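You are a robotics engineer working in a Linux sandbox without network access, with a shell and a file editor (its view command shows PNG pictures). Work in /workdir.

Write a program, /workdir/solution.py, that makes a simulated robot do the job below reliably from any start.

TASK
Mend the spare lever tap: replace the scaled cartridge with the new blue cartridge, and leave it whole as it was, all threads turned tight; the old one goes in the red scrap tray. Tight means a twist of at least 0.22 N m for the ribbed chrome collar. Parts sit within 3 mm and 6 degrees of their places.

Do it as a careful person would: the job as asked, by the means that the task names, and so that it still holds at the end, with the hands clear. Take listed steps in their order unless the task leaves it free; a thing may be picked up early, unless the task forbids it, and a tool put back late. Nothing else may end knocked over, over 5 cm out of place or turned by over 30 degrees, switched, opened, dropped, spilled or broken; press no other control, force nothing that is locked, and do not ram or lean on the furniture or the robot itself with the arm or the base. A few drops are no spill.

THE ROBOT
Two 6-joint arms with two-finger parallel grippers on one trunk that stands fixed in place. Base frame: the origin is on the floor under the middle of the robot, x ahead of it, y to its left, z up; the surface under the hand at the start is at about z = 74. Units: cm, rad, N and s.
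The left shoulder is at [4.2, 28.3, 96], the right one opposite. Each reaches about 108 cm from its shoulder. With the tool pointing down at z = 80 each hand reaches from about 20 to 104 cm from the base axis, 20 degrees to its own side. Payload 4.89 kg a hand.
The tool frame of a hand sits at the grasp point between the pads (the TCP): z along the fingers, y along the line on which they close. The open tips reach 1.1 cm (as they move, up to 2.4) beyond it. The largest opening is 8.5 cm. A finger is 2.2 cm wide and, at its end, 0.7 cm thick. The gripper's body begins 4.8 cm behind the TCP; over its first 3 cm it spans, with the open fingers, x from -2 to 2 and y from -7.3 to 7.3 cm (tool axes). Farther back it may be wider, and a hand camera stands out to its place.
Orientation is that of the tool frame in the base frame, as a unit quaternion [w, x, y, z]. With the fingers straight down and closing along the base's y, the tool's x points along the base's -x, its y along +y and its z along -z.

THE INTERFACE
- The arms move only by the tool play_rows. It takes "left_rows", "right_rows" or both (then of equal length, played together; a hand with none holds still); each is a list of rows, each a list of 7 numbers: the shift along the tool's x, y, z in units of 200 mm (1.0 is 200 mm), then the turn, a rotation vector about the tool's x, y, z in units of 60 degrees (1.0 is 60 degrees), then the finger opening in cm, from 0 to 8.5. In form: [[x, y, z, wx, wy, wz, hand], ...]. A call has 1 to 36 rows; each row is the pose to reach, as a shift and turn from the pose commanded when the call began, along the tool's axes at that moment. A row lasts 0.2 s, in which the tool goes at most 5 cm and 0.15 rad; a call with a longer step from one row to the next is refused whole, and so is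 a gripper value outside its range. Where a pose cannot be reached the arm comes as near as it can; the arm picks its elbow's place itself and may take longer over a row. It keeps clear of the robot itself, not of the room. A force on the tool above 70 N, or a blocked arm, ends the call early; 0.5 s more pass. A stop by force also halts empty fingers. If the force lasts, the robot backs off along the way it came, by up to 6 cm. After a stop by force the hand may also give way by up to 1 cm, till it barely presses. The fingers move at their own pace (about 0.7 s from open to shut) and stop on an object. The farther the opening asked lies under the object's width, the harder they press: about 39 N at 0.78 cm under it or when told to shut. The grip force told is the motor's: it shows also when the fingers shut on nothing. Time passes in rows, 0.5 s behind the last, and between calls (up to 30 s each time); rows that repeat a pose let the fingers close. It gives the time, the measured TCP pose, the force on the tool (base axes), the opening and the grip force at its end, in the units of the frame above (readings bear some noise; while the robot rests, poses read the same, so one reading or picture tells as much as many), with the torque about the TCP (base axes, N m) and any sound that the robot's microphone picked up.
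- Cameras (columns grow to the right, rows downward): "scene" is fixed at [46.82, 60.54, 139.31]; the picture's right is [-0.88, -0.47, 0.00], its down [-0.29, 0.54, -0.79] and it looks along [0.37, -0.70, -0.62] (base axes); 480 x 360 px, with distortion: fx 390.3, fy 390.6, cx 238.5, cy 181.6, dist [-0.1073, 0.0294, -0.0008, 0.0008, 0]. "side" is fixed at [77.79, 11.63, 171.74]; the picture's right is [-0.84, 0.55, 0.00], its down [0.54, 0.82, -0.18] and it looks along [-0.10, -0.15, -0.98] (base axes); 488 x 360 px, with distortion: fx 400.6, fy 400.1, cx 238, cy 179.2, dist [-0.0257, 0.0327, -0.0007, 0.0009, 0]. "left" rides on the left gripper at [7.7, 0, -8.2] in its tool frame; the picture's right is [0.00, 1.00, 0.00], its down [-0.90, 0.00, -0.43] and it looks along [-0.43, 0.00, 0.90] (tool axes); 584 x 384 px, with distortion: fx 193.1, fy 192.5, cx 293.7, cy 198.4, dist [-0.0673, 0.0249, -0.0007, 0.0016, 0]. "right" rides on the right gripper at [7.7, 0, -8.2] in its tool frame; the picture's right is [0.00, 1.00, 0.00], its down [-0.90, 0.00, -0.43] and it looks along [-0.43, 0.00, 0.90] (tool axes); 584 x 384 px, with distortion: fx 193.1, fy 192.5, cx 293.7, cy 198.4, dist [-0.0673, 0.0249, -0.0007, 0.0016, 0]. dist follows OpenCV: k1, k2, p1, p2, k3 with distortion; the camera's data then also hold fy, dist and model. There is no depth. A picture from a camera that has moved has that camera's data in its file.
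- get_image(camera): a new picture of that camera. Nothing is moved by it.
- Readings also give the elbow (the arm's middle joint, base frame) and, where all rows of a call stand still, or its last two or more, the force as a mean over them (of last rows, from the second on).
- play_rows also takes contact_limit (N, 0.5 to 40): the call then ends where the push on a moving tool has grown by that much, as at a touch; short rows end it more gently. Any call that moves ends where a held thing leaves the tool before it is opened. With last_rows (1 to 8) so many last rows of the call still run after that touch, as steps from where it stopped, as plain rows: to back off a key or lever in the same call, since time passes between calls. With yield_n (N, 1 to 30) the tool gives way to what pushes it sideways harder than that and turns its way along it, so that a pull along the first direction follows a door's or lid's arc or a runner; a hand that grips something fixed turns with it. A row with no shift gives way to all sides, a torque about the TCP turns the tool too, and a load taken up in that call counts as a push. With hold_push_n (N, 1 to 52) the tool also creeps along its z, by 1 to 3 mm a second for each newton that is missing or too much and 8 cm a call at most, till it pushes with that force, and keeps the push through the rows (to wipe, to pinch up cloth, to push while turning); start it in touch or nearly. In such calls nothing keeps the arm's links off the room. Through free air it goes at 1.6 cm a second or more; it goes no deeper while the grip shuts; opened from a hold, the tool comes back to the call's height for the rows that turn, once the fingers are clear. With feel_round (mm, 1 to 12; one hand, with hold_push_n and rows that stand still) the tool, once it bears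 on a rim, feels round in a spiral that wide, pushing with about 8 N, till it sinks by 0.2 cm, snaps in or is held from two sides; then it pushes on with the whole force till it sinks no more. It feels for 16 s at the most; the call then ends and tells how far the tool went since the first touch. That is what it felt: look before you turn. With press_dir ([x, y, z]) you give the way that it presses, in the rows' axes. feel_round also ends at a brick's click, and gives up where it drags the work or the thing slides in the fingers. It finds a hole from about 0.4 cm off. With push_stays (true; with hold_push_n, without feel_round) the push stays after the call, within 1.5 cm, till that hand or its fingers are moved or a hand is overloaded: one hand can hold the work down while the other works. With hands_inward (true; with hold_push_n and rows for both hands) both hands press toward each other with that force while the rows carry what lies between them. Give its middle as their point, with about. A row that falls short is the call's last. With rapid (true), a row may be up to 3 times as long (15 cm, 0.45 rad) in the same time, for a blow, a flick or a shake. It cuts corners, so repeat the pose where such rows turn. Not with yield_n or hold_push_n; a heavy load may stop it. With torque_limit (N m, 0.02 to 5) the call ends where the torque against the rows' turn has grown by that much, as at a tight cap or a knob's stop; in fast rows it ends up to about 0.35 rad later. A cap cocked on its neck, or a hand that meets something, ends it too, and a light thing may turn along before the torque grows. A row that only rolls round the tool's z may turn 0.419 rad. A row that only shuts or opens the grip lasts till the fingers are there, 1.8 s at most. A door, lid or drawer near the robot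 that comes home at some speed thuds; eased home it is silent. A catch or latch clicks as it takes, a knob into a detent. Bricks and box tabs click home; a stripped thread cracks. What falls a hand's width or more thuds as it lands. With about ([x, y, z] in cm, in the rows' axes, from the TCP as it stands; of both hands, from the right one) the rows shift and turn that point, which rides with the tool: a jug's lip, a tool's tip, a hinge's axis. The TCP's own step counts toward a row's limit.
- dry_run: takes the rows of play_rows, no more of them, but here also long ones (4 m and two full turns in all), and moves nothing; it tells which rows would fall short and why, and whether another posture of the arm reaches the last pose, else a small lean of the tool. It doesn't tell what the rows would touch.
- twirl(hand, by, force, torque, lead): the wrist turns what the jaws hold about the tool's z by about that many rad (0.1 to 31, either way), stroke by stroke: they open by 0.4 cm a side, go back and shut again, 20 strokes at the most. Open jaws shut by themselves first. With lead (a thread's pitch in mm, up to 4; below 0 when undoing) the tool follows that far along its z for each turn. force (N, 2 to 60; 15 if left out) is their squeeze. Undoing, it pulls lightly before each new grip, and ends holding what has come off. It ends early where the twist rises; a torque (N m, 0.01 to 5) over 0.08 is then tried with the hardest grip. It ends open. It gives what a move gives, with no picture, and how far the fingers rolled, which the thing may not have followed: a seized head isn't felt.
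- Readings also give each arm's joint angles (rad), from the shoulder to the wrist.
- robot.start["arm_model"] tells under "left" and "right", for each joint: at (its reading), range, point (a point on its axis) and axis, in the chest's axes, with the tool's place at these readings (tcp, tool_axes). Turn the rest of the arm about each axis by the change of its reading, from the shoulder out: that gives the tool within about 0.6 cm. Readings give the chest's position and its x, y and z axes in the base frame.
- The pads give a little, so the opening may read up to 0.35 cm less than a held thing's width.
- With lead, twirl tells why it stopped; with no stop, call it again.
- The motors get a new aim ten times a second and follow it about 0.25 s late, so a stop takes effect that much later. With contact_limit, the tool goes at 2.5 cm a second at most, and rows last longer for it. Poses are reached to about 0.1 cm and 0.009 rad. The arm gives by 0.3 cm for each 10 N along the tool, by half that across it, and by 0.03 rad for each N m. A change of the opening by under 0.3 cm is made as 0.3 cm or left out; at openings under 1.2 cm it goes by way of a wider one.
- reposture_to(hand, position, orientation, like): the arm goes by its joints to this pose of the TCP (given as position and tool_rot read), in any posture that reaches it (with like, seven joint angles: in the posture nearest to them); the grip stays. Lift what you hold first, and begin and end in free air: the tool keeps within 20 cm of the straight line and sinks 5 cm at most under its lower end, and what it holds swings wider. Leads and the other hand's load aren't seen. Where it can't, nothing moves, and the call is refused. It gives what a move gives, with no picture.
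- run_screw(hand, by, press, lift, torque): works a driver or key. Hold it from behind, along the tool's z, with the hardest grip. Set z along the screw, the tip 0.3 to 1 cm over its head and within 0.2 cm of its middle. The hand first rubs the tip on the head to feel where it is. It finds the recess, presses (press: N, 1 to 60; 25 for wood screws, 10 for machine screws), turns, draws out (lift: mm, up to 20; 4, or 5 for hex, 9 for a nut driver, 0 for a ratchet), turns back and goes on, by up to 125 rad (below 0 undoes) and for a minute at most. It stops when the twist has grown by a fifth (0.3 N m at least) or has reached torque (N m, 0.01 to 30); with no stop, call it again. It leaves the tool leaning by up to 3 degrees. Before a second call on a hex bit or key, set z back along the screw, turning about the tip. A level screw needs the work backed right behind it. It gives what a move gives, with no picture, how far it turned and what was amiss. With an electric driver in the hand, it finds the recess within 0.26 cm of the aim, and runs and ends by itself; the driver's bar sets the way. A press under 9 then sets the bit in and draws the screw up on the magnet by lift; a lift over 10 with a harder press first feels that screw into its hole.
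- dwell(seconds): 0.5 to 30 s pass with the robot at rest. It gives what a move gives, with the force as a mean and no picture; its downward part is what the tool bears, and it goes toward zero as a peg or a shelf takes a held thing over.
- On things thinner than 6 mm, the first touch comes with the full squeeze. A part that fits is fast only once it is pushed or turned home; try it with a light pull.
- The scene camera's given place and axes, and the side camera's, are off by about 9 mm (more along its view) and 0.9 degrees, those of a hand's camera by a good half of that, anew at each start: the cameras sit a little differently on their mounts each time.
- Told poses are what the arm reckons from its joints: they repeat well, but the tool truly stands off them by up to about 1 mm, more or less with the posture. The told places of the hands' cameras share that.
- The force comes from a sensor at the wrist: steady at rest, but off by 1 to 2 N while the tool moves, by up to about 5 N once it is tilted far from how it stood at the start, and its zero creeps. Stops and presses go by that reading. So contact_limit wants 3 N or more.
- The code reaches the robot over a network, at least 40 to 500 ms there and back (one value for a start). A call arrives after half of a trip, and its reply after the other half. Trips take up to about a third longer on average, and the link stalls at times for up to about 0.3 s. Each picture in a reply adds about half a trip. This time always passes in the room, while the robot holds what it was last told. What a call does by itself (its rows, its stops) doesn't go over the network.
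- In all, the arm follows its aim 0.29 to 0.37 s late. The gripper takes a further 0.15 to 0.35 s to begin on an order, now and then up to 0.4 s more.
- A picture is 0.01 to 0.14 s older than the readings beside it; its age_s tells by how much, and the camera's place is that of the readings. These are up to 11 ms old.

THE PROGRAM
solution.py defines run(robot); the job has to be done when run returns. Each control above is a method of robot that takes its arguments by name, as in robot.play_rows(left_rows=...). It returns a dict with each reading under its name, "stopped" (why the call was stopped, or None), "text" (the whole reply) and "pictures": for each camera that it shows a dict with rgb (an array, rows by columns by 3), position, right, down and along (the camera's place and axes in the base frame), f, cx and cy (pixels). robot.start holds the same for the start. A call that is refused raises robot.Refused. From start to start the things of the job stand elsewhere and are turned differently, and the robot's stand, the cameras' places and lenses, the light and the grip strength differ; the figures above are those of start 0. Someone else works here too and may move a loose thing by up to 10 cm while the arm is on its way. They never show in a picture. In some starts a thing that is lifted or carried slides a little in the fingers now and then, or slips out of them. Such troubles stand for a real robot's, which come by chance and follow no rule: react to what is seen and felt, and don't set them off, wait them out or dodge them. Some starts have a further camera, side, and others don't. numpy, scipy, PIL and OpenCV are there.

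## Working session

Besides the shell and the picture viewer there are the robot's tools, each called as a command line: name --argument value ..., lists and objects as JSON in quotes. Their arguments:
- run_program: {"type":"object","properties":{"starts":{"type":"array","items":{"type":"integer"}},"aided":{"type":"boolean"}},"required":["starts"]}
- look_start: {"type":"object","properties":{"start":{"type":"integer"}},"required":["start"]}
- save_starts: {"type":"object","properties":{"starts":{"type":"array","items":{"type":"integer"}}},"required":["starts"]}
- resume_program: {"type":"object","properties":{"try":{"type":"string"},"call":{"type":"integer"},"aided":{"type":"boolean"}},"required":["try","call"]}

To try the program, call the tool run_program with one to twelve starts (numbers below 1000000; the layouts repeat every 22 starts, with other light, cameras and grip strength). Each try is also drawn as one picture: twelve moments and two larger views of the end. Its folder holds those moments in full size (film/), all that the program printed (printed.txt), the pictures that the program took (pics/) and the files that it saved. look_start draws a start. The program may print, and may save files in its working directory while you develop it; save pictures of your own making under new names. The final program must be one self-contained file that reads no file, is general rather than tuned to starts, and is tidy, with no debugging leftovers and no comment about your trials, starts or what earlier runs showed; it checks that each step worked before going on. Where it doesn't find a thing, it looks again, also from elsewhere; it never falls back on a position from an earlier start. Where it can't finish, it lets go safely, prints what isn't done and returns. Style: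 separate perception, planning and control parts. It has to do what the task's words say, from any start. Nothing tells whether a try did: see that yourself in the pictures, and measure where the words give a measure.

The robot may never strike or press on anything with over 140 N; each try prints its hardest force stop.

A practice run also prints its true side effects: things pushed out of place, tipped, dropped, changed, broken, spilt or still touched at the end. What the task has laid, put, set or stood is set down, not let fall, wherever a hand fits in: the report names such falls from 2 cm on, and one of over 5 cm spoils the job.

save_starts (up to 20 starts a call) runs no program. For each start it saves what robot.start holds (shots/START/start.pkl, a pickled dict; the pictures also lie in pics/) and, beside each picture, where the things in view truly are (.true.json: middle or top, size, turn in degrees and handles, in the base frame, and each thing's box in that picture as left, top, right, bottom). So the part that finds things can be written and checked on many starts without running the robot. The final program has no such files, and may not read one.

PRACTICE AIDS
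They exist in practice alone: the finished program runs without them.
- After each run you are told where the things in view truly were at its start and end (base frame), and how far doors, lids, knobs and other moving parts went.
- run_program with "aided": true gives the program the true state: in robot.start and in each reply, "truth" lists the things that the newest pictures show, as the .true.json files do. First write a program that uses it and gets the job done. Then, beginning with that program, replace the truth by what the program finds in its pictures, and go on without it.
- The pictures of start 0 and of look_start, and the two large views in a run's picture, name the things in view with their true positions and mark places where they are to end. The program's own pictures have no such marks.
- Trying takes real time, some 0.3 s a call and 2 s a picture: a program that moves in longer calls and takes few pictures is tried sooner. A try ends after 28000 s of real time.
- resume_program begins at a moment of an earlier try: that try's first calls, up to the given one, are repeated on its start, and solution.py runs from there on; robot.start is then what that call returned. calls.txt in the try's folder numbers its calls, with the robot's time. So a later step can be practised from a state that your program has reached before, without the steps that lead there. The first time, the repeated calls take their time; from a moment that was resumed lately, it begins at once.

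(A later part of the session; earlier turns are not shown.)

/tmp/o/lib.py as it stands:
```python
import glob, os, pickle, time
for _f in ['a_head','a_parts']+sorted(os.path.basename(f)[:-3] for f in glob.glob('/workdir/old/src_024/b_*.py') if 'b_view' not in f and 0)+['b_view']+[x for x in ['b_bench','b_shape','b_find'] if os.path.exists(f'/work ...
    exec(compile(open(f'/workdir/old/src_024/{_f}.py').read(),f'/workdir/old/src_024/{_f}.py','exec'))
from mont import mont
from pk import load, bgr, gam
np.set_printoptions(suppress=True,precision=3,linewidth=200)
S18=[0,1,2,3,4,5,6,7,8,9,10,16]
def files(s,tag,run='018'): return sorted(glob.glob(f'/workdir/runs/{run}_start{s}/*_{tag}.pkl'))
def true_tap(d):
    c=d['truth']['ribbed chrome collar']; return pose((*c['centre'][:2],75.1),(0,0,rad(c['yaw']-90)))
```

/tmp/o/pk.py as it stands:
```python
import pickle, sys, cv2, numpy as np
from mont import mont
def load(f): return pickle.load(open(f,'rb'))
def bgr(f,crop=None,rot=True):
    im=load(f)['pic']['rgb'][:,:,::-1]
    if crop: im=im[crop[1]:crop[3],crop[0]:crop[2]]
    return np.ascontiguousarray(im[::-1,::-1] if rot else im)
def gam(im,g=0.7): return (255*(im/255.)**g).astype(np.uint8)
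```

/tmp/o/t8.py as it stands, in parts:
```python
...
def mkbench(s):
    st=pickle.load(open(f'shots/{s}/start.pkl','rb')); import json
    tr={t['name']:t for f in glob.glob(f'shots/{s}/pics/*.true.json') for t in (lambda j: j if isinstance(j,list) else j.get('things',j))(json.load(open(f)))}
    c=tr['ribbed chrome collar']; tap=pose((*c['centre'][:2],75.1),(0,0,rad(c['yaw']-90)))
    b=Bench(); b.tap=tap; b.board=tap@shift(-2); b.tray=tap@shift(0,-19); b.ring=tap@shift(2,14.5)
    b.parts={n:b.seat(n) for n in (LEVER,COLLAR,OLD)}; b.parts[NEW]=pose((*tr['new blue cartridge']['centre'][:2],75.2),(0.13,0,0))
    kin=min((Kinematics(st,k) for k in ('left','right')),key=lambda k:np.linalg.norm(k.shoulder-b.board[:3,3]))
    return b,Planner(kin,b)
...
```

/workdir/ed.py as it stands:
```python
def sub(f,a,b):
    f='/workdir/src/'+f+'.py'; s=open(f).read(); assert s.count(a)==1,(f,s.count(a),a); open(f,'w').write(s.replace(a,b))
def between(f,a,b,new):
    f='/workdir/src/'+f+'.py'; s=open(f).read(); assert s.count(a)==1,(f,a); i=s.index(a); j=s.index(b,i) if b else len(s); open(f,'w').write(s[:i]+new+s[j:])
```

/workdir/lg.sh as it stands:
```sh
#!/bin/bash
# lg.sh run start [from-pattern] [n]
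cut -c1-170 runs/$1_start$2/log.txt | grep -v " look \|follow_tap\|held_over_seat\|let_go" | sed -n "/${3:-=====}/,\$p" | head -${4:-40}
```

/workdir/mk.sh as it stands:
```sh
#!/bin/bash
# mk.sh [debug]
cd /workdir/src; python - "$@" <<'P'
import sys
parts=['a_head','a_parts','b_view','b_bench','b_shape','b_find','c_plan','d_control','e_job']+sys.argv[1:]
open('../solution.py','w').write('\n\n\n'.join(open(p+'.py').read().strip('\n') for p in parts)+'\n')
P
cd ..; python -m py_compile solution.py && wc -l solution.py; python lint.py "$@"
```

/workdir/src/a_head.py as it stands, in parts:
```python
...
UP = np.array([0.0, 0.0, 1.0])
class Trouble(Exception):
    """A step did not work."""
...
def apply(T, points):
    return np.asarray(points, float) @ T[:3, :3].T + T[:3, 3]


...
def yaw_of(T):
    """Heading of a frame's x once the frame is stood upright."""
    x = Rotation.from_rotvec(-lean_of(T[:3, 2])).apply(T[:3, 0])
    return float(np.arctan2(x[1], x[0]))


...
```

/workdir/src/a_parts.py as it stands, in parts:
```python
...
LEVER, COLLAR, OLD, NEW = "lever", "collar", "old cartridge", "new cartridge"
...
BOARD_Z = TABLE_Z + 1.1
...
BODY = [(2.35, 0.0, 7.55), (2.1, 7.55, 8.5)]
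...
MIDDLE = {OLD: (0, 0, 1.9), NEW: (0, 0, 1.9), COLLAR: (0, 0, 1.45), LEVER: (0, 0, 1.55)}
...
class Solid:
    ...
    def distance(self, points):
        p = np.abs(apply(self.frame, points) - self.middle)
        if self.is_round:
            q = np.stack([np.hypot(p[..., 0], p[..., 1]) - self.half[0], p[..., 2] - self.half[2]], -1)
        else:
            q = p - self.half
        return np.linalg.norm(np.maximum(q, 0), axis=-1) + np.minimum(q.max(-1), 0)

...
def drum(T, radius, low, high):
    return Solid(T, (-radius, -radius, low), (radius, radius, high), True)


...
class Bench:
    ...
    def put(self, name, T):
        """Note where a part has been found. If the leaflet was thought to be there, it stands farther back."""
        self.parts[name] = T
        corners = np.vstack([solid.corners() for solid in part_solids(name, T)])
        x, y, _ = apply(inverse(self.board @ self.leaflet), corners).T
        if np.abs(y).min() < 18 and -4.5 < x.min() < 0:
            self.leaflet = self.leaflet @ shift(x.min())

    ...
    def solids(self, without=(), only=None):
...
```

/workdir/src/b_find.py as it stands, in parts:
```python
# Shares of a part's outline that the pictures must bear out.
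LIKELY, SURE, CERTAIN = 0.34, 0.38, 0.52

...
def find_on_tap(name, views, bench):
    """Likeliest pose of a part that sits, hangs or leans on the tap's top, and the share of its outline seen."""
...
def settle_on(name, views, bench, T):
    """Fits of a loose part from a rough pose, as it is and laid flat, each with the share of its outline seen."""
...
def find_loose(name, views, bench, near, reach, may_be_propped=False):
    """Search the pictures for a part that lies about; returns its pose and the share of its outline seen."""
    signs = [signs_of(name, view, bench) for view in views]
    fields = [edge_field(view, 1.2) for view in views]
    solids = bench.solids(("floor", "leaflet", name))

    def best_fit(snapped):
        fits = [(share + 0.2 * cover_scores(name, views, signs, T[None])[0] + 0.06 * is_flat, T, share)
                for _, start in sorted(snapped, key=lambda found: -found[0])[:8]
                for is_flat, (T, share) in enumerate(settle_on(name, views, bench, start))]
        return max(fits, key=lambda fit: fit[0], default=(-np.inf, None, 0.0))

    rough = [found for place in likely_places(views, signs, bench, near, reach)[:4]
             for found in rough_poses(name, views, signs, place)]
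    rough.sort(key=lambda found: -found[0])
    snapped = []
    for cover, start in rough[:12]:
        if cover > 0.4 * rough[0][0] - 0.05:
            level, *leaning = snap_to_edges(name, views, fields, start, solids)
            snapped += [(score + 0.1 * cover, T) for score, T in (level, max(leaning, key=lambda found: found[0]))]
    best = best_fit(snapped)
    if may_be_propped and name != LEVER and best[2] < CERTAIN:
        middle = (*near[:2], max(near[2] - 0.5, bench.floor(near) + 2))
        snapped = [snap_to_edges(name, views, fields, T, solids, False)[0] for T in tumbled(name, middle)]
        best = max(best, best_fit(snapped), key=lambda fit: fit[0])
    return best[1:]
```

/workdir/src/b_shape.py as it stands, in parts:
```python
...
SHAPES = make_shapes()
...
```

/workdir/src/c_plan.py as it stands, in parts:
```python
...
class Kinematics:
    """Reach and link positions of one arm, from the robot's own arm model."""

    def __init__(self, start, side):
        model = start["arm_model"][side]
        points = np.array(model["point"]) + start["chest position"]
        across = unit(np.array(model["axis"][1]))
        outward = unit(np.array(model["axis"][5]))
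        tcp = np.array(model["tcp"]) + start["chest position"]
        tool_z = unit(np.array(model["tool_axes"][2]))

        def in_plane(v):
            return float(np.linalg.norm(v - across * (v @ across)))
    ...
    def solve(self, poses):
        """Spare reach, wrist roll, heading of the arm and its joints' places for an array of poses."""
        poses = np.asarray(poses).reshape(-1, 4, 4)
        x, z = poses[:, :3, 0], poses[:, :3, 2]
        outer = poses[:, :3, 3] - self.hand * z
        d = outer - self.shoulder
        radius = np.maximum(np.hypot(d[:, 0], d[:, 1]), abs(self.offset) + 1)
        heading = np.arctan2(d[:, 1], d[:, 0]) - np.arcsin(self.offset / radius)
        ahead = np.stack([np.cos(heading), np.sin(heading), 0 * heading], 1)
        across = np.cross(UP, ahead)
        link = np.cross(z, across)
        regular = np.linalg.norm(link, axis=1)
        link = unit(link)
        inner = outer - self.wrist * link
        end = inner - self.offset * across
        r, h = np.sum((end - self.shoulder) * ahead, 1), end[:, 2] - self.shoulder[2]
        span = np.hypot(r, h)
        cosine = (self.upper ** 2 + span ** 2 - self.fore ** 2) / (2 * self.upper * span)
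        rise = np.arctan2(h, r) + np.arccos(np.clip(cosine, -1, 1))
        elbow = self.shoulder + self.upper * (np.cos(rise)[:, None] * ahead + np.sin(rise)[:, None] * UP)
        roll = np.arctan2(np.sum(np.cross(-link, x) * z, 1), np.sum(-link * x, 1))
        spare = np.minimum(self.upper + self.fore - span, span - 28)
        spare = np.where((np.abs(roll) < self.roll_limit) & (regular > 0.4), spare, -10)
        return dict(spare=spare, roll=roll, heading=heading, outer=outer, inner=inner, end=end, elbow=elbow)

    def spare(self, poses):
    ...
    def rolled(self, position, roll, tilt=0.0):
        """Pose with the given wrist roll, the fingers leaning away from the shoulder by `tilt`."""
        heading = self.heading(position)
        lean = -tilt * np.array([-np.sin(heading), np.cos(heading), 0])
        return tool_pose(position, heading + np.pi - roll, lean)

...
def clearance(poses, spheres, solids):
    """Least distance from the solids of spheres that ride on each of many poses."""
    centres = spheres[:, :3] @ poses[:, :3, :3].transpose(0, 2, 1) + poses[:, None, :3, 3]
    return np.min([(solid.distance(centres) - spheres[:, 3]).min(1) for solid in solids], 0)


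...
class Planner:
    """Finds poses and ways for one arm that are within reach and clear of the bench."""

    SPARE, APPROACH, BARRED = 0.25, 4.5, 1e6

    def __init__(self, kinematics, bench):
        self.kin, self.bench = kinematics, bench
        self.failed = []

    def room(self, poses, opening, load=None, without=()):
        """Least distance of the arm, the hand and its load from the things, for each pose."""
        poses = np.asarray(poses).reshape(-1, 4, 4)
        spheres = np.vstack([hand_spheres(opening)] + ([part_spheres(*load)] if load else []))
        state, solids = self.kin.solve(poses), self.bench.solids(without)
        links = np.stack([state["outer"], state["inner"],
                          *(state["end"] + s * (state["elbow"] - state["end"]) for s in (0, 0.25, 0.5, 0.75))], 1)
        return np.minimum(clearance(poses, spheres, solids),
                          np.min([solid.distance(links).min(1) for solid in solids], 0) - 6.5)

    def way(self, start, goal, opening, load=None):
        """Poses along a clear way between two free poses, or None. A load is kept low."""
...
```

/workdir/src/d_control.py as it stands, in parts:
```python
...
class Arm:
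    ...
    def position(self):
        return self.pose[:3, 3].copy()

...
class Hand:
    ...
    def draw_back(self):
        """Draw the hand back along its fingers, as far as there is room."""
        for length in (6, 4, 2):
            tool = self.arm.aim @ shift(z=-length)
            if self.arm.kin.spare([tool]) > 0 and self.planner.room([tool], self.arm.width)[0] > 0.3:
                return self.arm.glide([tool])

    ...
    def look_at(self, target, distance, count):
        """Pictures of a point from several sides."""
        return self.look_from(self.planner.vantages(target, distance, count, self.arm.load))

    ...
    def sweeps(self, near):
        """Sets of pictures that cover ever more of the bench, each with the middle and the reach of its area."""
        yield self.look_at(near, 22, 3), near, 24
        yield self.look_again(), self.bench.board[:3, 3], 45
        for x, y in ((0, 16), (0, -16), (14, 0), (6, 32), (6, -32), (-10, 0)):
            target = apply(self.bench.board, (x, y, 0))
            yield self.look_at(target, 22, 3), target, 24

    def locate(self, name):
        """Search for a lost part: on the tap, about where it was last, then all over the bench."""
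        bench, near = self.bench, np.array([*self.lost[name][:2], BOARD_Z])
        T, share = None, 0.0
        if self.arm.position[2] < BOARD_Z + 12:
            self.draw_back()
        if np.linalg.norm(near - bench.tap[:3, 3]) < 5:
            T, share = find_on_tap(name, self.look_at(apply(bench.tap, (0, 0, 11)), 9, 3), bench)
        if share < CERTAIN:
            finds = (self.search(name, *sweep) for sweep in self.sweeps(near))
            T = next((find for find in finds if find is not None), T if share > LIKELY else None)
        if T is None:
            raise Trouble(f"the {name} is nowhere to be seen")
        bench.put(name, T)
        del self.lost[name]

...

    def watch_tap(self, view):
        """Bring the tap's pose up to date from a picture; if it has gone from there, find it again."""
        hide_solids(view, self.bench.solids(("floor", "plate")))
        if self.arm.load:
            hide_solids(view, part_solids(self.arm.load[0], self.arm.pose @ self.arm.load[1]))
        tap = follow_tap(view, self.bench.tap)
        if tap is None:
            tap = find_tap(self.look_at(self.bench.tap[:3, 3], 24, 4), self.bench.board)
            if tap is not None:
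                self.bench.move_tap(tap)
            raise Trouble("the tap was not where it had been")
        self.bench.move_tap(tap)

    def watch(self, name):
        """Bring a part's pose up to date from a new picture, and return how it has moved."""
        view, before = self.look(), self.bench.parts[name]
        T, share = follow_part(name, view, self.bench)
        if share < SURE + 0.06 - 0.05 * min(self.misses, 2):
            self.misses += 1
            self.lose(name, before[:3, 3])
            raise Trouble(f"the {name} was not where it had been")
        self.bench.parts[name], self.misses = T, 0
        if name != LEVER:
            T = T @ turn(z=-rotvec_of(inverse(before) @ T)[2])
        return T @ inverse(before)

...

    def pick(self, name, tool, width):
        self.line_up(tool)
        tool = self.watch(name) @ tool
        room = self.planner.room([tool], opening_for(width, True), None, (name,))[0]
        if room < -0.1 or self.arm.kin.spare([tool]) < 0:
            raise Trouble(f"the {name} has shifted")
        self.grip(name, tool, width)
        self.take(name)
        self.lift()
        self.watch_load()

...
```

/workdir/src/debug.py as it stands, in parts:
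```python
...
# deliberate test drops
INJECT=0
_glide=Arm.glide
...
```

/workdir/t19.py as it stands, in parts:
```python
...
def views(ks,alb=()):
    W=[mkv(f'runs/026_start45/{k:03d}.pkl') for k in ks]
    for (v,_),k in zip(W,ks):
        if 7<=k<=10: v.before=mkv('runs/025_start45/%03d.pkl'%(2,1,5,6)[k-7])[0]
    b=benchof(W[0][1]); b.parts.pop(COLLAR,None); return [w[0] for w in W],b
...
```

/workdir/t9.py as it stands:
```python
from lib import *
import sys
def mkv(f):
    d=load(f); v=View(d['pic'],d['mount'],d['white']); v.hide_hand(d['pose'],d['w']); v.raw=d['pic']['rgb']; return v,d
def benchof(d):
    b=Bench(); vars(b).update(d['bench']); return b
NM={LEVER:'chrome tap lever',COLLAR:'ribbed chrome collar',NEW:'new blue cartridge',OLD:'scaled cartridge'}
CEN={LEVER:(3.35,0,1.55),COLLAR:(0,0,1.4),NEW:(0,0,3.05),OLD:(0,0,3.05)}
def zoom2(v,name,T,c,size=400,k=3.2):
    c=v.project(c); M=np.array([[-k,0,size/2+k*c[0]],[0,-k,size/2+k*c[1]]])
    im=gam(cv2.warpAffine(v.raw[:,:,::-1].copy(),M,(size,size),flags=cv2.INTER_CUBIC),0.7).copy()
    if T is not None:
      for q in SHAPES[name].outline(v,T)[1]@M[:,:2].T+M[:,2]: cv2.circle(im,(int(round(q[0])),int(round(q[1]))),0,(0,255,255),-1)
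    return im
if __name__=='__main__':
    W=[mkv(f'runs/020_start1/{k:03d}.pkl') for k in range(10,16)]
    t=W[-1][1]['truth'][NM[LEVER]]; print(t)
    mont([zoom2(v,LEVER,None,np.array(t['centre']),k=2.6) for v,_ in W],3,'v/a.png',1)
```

View /workdir/v/a.png

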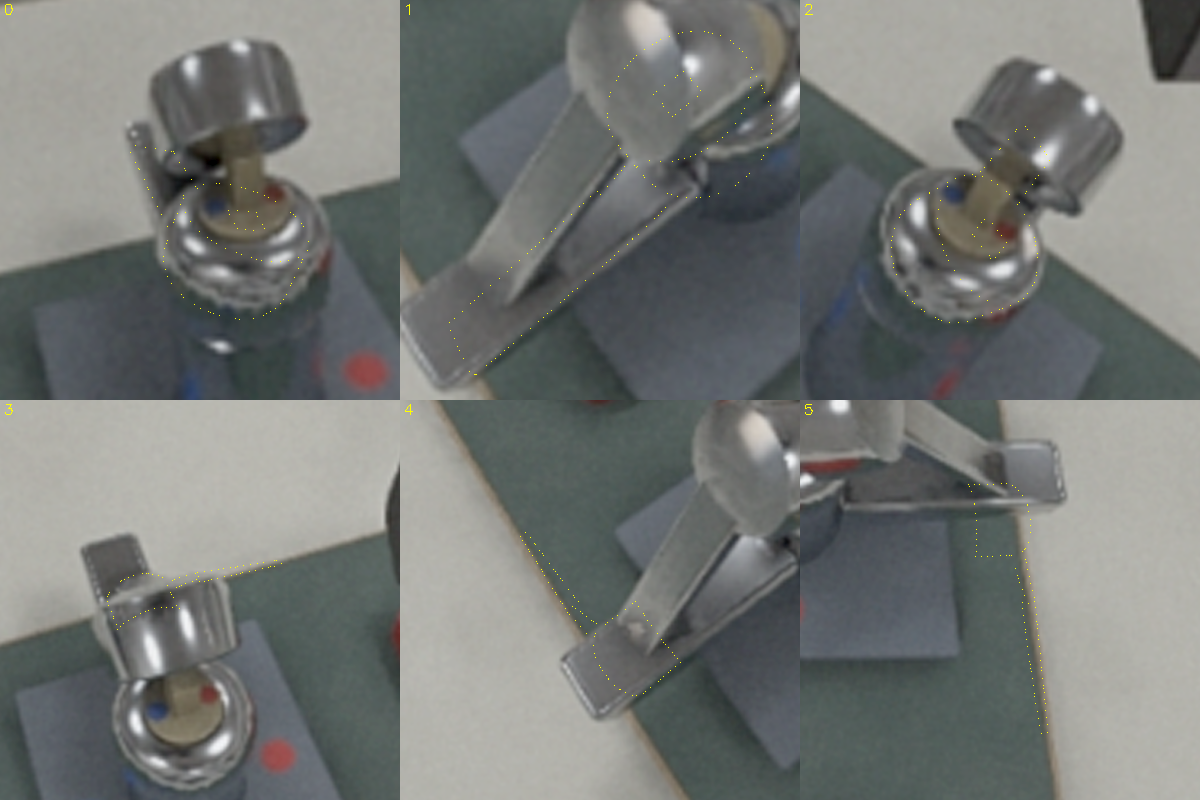

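```bash
cd /workdir; export OMP_NUM_THREADS=1; python - <<'P'
from ed import *
sub('b_find','''LIKELY, SURE, CERTAIN = 0.34, 0.38, 0.52''','''LIKELY, SURE, CLEAR, CERTAIN = 0.34, 0.38, 0.46, 0.52''')
sub('b_find','''    solids = bench.solids(("floor", "leaflet", name))

    def best_fit(snapped):''','''    solids, body = bench.solids(("floor", "leaflet", name)), drum(bench.tap, *BODY[0])

    def best_fit(snapped):''')
sub('b_find','''                for is_flat, (T, share) in enumerate(settle_on(name, views, bench, start))]''',
'''                for is_flat, (T, share) in enumerate(settle_on(name, views, bench, start))
                if body.distance(apply(T, SHAPES[name].patches)).min() > -0.7]''')
between('d_control','''        T, share = None, 0.0
        if self.arm.position[2] < BOARD_Z + 12:''','''    def watch_tap''','''        T, share, sweeps = None, 0.0, self.sweeps(near)
        if self.arm.position[2] < BOARD_Z + 12:
            self.draw_back()
        if np.linalg.norm(near - bench.tap[:3, 3]) < 5:
            T, share = find_on_tap(name, self.look_at(apply(bench.tap, (0, 0, 11)), 9, 3), bench)
        for enough in [CERTAIN, CLEAR] + [SURE] * 6:
            if share > enough:
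                break
            T, share = max((T, share), self.search(name, *next(sweeps)), key=lambda find: find[1])
        if share < LIKELY:
            raise Trouble(f"the {name} is nowhere to be seen")
        bench.put(name, T)
        del self.lost[name]

    def search(self, name, views, target, reach):
        """Search pictures for a part, and make sure of it from close by; returns its pose and the share seen."""
        T, share = find_loose(name, views, self.bench, target, reach) if views else (None, 0.0)
        if share < 0.3:
            return None, 0.0
        place = apply(T, MIDDLE[name])
        self.bench.parts[name] = T
        try:
            close = self.look_at(place, 10, 3)
        finally:
            del self.bench.parts[name]
        return find_loose(name, close + views[:2], self.bench, place, 6, True)

''')
sub('d_control','''if share < SURE + 0.06 - 0.05 * min(self.misses, 2):''','''if share < CLEAR - 0.02 - 0.05 * min(self.misses, 2):''')
sub('d_control','''if share < CLEAR - 0.02 - 0.05 * min(self.misses, 2):''','''if share < SURE + 0.06 - 0.05 * min(self.misses, 2):''')
# elbow
sub('c_plan','''        return dict(spare=spare, roll=roll, heading=heading, outer=outer, inner=inner, end=end, elbow=elbow)
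''','''        forearm = [end + s * (elbow - end) for s in (0, 0.25, 0.5, 0.75)]
        upper_arm = [elbow + s * (self.shoulder - elbow) + side * self.offset * across
                     for s in (0, 0.12) for side in (0, 1)]
        return dict(spare=spare, roll=roll, heading=heading, links=np.stack([outer, inner, *forearm, *upper_arm], 1))
''')
sub('c_plan','''"""Spare reach, wrist roll, heading of the arm and its joints' places for an array of poses."""''','''"""Spare reach, wrist roll, heading of the arm and points along its links for an array of poses."""''')
sub('c_plan','''    """Reach and link positions of one arm, from the robot's own arm model."""
''','''    """Reach and link positions of one arm, from the robot's own arm model."""

    LINK_RADII = np.array([6.5] * 6 + [7.3] * 4)
''')
sub('c_plan','''        state, solids = self.kin.solve(poses), self.bench.solids(without)
        links = np.stack([state["outer"], state["inner"],
                          *(state["end"] + s * (state["elbow"] - state["end"]) for s in (0, 0.25, 0.5, 0.75))], 1)
        return np.minimum(clearance(poses, spheres, solids),
                          np.min([solid.distance(links).min(1) for solid in solids], 0) - 6.5)
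''','''        links, solids = self.kin.solve(poses)["links"], self.bench.solids(without)
        return np.minimum(clearance(poses, spheres, solids),
                          np.min([(solid.distance(links) - self.kin.LINK_RADII).min(1) for solid in solids], 0))
''')
P
grep -n '"elbow"\|"end"\|"outer"\|"inner"\|failed' src/[a-e]_*.py; ./mk.sh
cat > t28.py <<'P'
from t9 import *
import t8
for s in range(22):
    if not os.path.exists(f'shots/{s}/start.pkl'): continue
    b,p=t8.mkbench(s); L=b.solids(only=('leaflet',))[0]
    rooms=[]
    for pt in (apply(b.tap,(0,0,10)),apply(b.tray,(0,0,4)),b.parts[NEW][:3,3]+3.7*UP,apply(b.board,(9,27,3)),apply(b.board,(9,-27,3)),apply(b.board,(-9,27,3)),apply(b.board,(-9,-27,3))):
        st=p.kin.solve([p.kin.rolled(pt,0)]); dd=L.distance(st['links'][0])-p.kin.LINK_RADII; rooms.append('%5.1f/%5.1f'%(dd[:6].min(),dd[6:].min()))
    print(s,b.tap[:2,3].round(0),round(np.degrees(yaw_of(b.tap))),*rooms)
P
python t28.py
```

```text
src/c_plan.py:212:        self.failed = []
src/c_plan.py:271:        for T in self.failed:
src/d_control.py:345:        self.planner.failed.append(tool)
src/d_control.py:370:            self.planner.failed.append(arm.pose)
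2475 solution.py
0 [76.  1.] -180  24.3/ 64.6  21.7/ 67.9  19.5/ 50.6  27.1/ 53.2  27.7/ 72.9  11.5/ 50.6  11.5/ 58.8
1 [76. -9.] -180  24.3/ 67.1  21.7/ 58.1  16.6/ 63.8  27.7/ 72.4  27.7/ 60.2  11.5/ 58.6  11.5/ 49.3
2 [82.  6.] -180  24.3/ 66.2  21.7/ 69.0  13.2/ 51.9  27.7/ 56.0  27.7/ 73.6  11.5/ 53.8  11.5/ 58.4
3 [86.  6.] -180  24.3/ 65.2  21.7/ 69.2  22.3/ 56.8  27.7/ 59.9  27.7/ 74.4  11.5/ 57.9  11.5/ 55.7
4 [86. -4.] -180  24.3/ 64.2  21.7/ 58.3  17.0/ 61.8  27.7/ 74.5  27.7/ 60.2  11.5/ 55.3  11.5/ 58.2
5 [76.  1.] -180  24.3/ 64.6  21.7/ 67.9  18.9/ 50.0  27.2/ 53.1  27.7/ 72.9  11.5/ 50.6  11.5/ 58.9
6 [86. -4.] -180  24.3/ 64.2  21.7/ 58.3  13.9/ 54.8  27.7/ 74.5  27.7/ 60.2  11.5/ 55.2  11.5/ 58.3
7 [86. -9.] -180  24.3/ 66.4  21.7/ 57.5  16.4/ 63.3  27.7/ 74.2  27.7/ 59.3  11.5/ 56.0  11.5/ 57.5
8 [82. -9.] -180  24.3/ 67.1  21.7/ 56.3  13.9/ 56.9  27.7/ 73.4  27.7/ 59.5  11.5/ 58.4  11.5/ 53.4
9 [86. -4.] -180  24.3/ 64.2  21.7/ 58.3  12.8/ 55.0  27.7/ 74.5  27.7/ 60.2  11.5/ 55.3  11.5/ 58.2
10 [76.  1.] -180  24.3/ 64.6  21.7/ 67.9  12.8/ 47.8  27.2/ 53.1  27.7/ 72.9  11.5/ 50.6  11.5/ 58.9
11 [82. -4.] -180  24.3/ 65.5  21.7/ 54.3  15.3/ 62.1  27.7/ 73.7  27.7/ 56.3  11.5/ 58.4  11.5/ 54.1
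12 [82. -9.] -180  24.3/ 67.2  21.7/ 56.4  16.9/ 63.9  27.7/ 73.4  27.7/ 59.5  11.5/ 58.4  11.5/ 53.4
13 [86. -4.] -180  24.3/ 64.2  21.7/ 58.3  12.9/ 54.9  27.7/ 74.5  27.7/ 60.2  11.5/ 55.2  11.5/ 58.2
14 [82. -9.] -180  24.3/ 67.2  21.7/ 56.3  19.3/ 66.7  27.7/ 73.4  27.7/ 59.5  11.5/ 58.4  11.5/ 53.4
15 [86. -9.] -180  24.3/ 66.4  21.7/ 57.6  16.6/ 62.0  27.7/ 74.2  27.7/ 59.4  11.5/ 55.9  11.5/ 57.6
16 [74.  4.] 0  11.5/ 16.4   3.1/  4.1   5.0/ 22.2  15.0/ 13.9  -0.2/ -6.2   2.4/ 24.6   2.9/  8.2
17 [ 76. -14.] -180  24.3/ 68.5  21.7/ 60.2  15.7/ 62.8  27.7/ 71.9  27.7/ 62.5  11.5/ 58.3  11.5/ 48.6
18 [76. -9.] -180  24.3/ 67.1  21.7/ 58.1  18.9/ 65.3  27.7/ 72.4  27.7/ 60.2  11.5/ 58.6  11.5/ 49.3
19 [76.  6.] -180  24.3/ 66.2  21.7/ 68.4  20.0/ 58.5  27.7/ 58.5  27.7/ 72.6  11.5/ 49.8  11.5/ 58.8
20 [82. -9.] -180  24.3/ 67.1  21.7/ 56.3  19.8/ 66.0  27.7/ 73.4  27.7/ 59.5  11.5/ 58.4  11.5/ 53.4
21 [76.  1.] -180  24.3/ 64.6  21.7/ 67.9  14.9/ 49.5  27.2/ 53.1  27.7/ 72.9  11.5/ 50.5  11.5/ 58.9
```

```bash
cd /workdir; export OMP_NUM_THREADS=1; python - <<'P'
from ed import *
sub('c_plan','''        self.failed = []''','''        self.tried = []''')
sub('c_plan','''        for T in self.failed:''','''        for T in self.tried:''')
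sub('c_plan','''    """Finds poses and ways for one arm that are within reach and clear of the bench."""''','''    """Finds poses and ways for one arm that are within reach and clear of the bench.

    A grasp costs more each time it has been tried, so that a new try goes another way.
    """''')
sub('d_control','''        self.planner.failed.append(tool)
''','')
sub('d_control','''            self.planner.failed.append(arm.pose)
''','')
sub('d_control','''    def pick(self, name, tool, width):
''','''    def pick(self, name, tool, width):
        self.planner.tried.append(tool)
''')
P
./mk.sh; cat runs/030_start126/calls.txt | sed -n 24,34p | cut -c1-200
python mkres.py 030_start126 8 "hand.lose(LEVER,bench.tap[:3,3]); [self.attempt(n,f) for n,f in (('find',lambda: hand.take_stock(True)),('lever',self.remove_lever),('collar',self.remove_collar),('old',self.scrap_old),('new',self.fit_new),('collar',self.fit_collar),('lever',self.fit_lever),('inspect',self.inspect),('away',self.withdraw))]"; ./mk.sh debug exres
```

```text
2477 solution.py
24 50.1 s dwell
25 52.6 s play_rows
26 55.0 s play_rows
27 56.1 s dwell
28 58.0 s play_rows
29 59.6 s dwell
30 60.7 s play_rows
31 62.1 s play_rows
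32 64.0 s play_rows
33 64.1 s get_image
34 68.2 s play_rows
2580 solution.py
unused local look keep
unused local glide keep
unused local resume arm
unused local __getattr__ s
```

resume_program --try "030_start126" --call 32 --aided true

```text
start 126: the program ran to its end; ended at 777 s after 297 calls; force stops 0; side effects: none; picture: runs/031_start126/film.png
truly, at the start (base frame, cm): new blue cartridge middle [64.8, 13.2, 78.3], turned 157.0 degrees; ribbed chrome collar middle [73.5, 4.0, 84.1], turned 90.0 degrees; chrome tap lever middle [76.8, 4.0, 87.7], turned 90.0 degrees; scrap tray top [73.5, -15.0, 75.5], turned 90.0 degrees; lever tap leaflet middle [43.8, 7.2, 87.3], turned 92.0 degrees; red scrap tray middle [73.5, -15.0, 76.2], turned 90.0 degrees
truly, at the end (base frame, cm): new blue cartridge middle [73.4, 4.0, 84.4], turned 92.0 degrees; ribbed chrome collar middle [73.4, 4.0, 84.1], turned 73.0 degrees; chrome tap lever middle [76.8, 4.0, 87.7], turned 91.0 degrees; scaled cartridge middle [73.7, -15.1, 78.7], turned 81.0 degrees; scrap tray top [73.5, -15.0, 75.5], turned 90.0 degrees
lever: the lever was not where it had been
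calls 297 time 776.5 cpu 131
```

```bash
cd /workdir; ./lg.sh 031 126 "=====" 45
```

```text
[0 0s] ===== find
[6 77s] find_on_tap lever -> ([73.99  3.8  86.86] y-0.4 t51.4, 0.424) ERR [-0.3  -0.03 -0.19] tilt 54 yaw -1.0 7.6s
[12 100s] find_loose lever -> ([80.65  1.94 83.97] y-162.8 t86.8, 0.296) ERR [-0.63 -1.48 -1.45] tilt 54 yaw -1.0 7.3s
[25 129s] find_loose lever -> ([79.38  2.78 78.59] y12.6 t90.0, 0.465) ERR [ 5.08 -0.16 -8.23] tilt 54 yaw -1.0 9.7s
[32 157s] find_loose lever -> ([78.27  5.05 84.37] y-35.2 t98.1, 0.302) ERR [ 3.35  0.17 -3.33] tilt 54 yaw -1.0 13.4s
[32 157s] ===== lever
[32 157s] is_parked lever -> False  
[32 157s] turn_over lever -> ([75.73  3.97 89.2 ] y22.4 t162.1, 4.150, [71.46 30.42 78.02] y-45.0 t148.5, [71.91 29.97 75.09] y-45.0 t0.0)  14.9s
[35 192s] follow_part lever -> ([74.11  3.83 86.87] y-1.0 t52.0, 0.438) ERR [-0.2  -0.03 -0.21] tilt 54 yaw -1.0 
[35 192s] !!!!! Trouble the lever was not where it had been ['remove_lever', 'stow', 'turn_over', 'pick', 'watch'] [77.08  4.21 93.42]
[42 208s] find_on_tap lever -> ([73.92  3.81 86.86] y-0.4 t50.9, 0.442) ERR [-0.36 -0.02 -0.15] tilt 54 yaw -1.0 8.8s
[48 229s] find_loose lever -> ([75.32  2.17 83.03] y23.6 t99.3, 0.365) ERR [ 1.23 -0.93 -3.26] tilt 54 yaw -1.0 7.5s
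[54 252s] find_loose lever -> ([81.85  4.09 77.1 ] y-71.8 t89.5, 0.302) ERR [ 5.76 -2.89 -9.39] tilt 54 yaw -1.0 12.8s
[69 289s] find_loose lever -> ([84.97  4.89 83.61] y-170.7 t88.4, 0.316) ERR [ 4.03 -0.35 -2.41] tilt 54 yaw -1.0 10.0s
[75 314s] find_loose lever -> ([77.14  2.9  84.12] y23.0 t104.1, 0.325) ERR [ 2.59  0.01 -3.14] tilt 54 yaw -1.0 8.9s
[75 314s] ===== lever
[75 314s] is_parked lever -> False  
[75 314s] turn_over lever -> ([75.63  3.99 89.23] y-155.8 t162.6, 4.150, [72.37 30.42 78.02] y45.0 t148.5, [71.91 29.97 75.09] y-135.0 t0.0)  13.9s
[79 348s] follow_part lever -> ([73.93  3.66 86.87] y1.3 t51.1, 0.545) ERR [-0.36 -0.07 -0.16] tilt 54 yaw -1.0 
[83 355s] touch 6 -> False | at [75.57  3.85 89.24] w6.32 F[-0.1  0.   0.1] 
[85 358s] grip lever -> None | at [75.59  3.86 89.27] w4.19 F[-0.4  0.1  0.4] 
[85 358s] take lever -> None | at [75.59  3.86 89.27] w4.19 F[-0.4  0.1  0.4] 
[86 360s] touch 14 -> False | at [75.65  3.95 91.05] w4.19 F[-0.2 -0.2 -2. ] 
[87 360s] find_held lever -> ([73.96  3.63 88.56] y3.1 t48.6, 0.591) ERR [-0.36 -0.09 -0.12] tilt 54 yaw 2.0 
[90 370s] find_held lever -> ([71.58 29.95 77.66] y-134.1 t8.8, 0.617) ERR [-0.27 -0.02  0.18] tilt 5 yaw -133.0 
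[92 376s] touch 3.500 -> True | at [72.28 30.45 77.58] w4.19 F[-0.6  0.3  1.5] 
[95 379s] follow_part lever -> ([71.63 29.81 75.07] y-133.2 t1.0, 0.524) ERR [-0.18 -0.05 -0.04] tilt 0 yaw -133.0 
[95 379s] is_parked lever -> True  
[95 379s] ===== collar
[102 396s] touch 6 -> False | at [73.33  3.92 85.07] w7.16 F[0.1 0.2 0.3] 
[104 400s] grip collar -> None | at [73.34  3.99 85.06] w5.00 F[-0.3  0.6  0.5] 
[124 446s] tug 6 -> False | at [73.36  3.95 86.19] w5.00 F[ 0.  -0.2 -1. ] 
[124 446s] take collar -> None | at [73.36  3.95 86.19] w5.00 F[ 0.  -0.2 -1. ] 
[125 449s] touch 14 -> False | at [73.35  3.95 91.01] w5.00 F[ 0.2  0.3 -1.1] 
[126 449s] find_held collar -> ([73.06  3.87 88.64] y-175.8 t0.3, 0.794) ERR [-0.13 -0.02  0.04] tilt 0 yaw 25.0 
[126 449s] parking collar -> [63.04  4.15 77.46] y-7.7 t179.5  
[128 454s] find_held collar -> ([62.88  4.04 76.57] y-161.6 t1.0, 0.635) ERR [-0.15 -0.07  0.07] tilt 0 yaw 36.0 
[130 458s] touch 3.500 -> True | at [63.12  4.14 77.48] w4.91 F[-0.8  0.3  1. ] 
[133 462s] follow_part collar -> ([62.86  4.04 75.08] y-163.1 t0.8, 0.642) ERR [-0.16 -0.07 -0.02] tilt 0 yaw 36.0 
[133 462s] is_parked collar -> True  
[133 462s] ===== old
[133 462s] old_grasp -> [73.3   3.96 86.14] y-160.5 t180.0  
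[142 476s] touch 6 -> False | at [73.17  3.97 86.18] w5.76 F[-0.5 -0.2  0.8] 
[144 479s] grip old cartridge -> None | at [73.22  4.03 86.17] w3.47 F[1.  1.5 1.4] 
[144 479s] take old cartridge -> None | at [73.22  4.03 86.17] w3.47 F[1.  1.5 1.4] 
```

View /workdir/runs/031_start126/film.png

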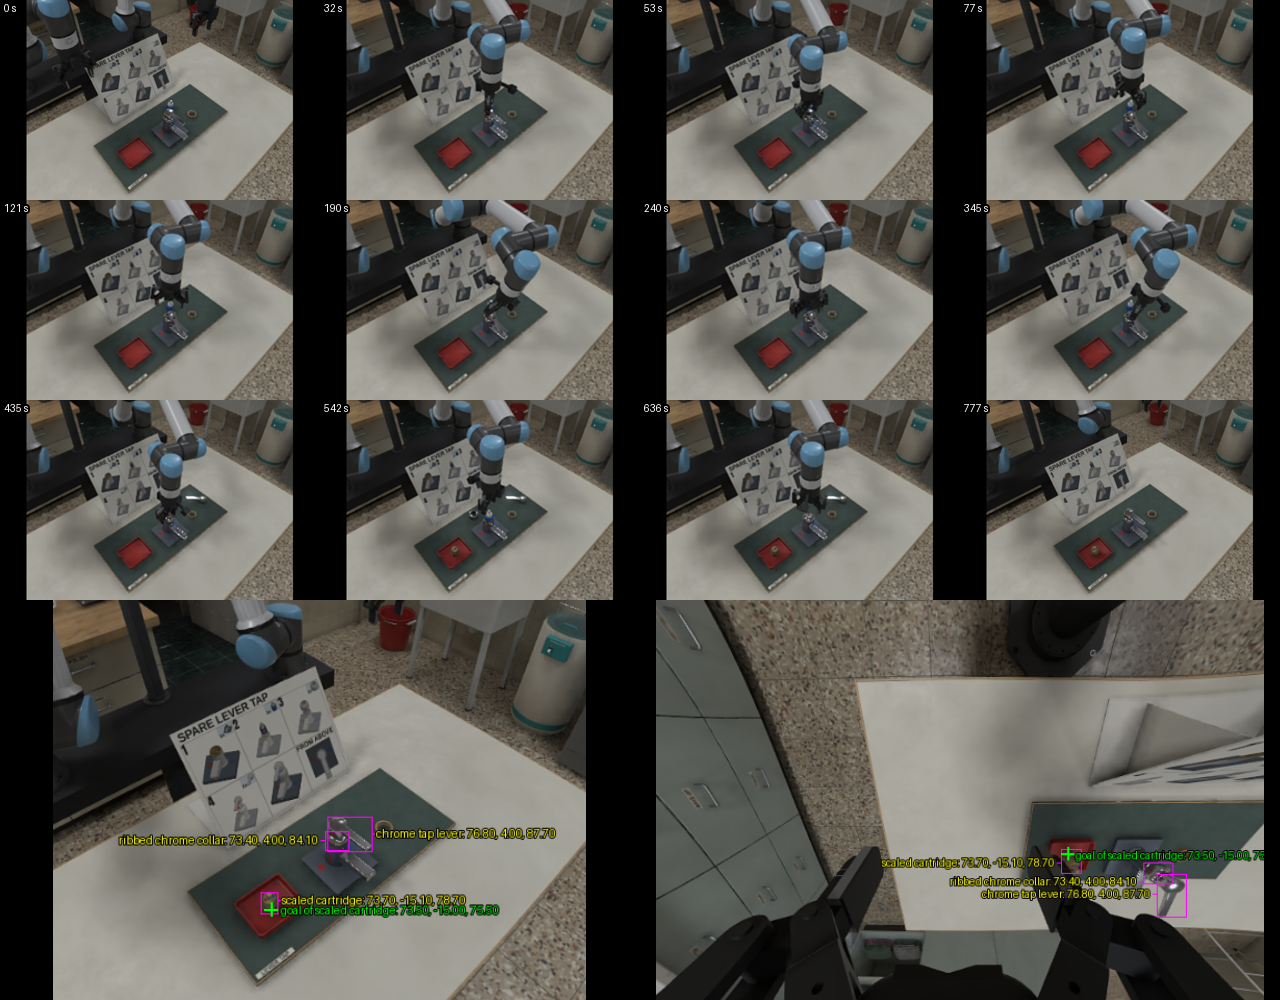

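```bash
cd /workdir; cp -r src old/src_031; sed -i 's/^INJECT=0/INJECT=1/' src/debug.py; ./mk.sh debug
```

```text
2563 solution.py
unused local look keep
unused local glide keep
unused local __getattr__ s
```

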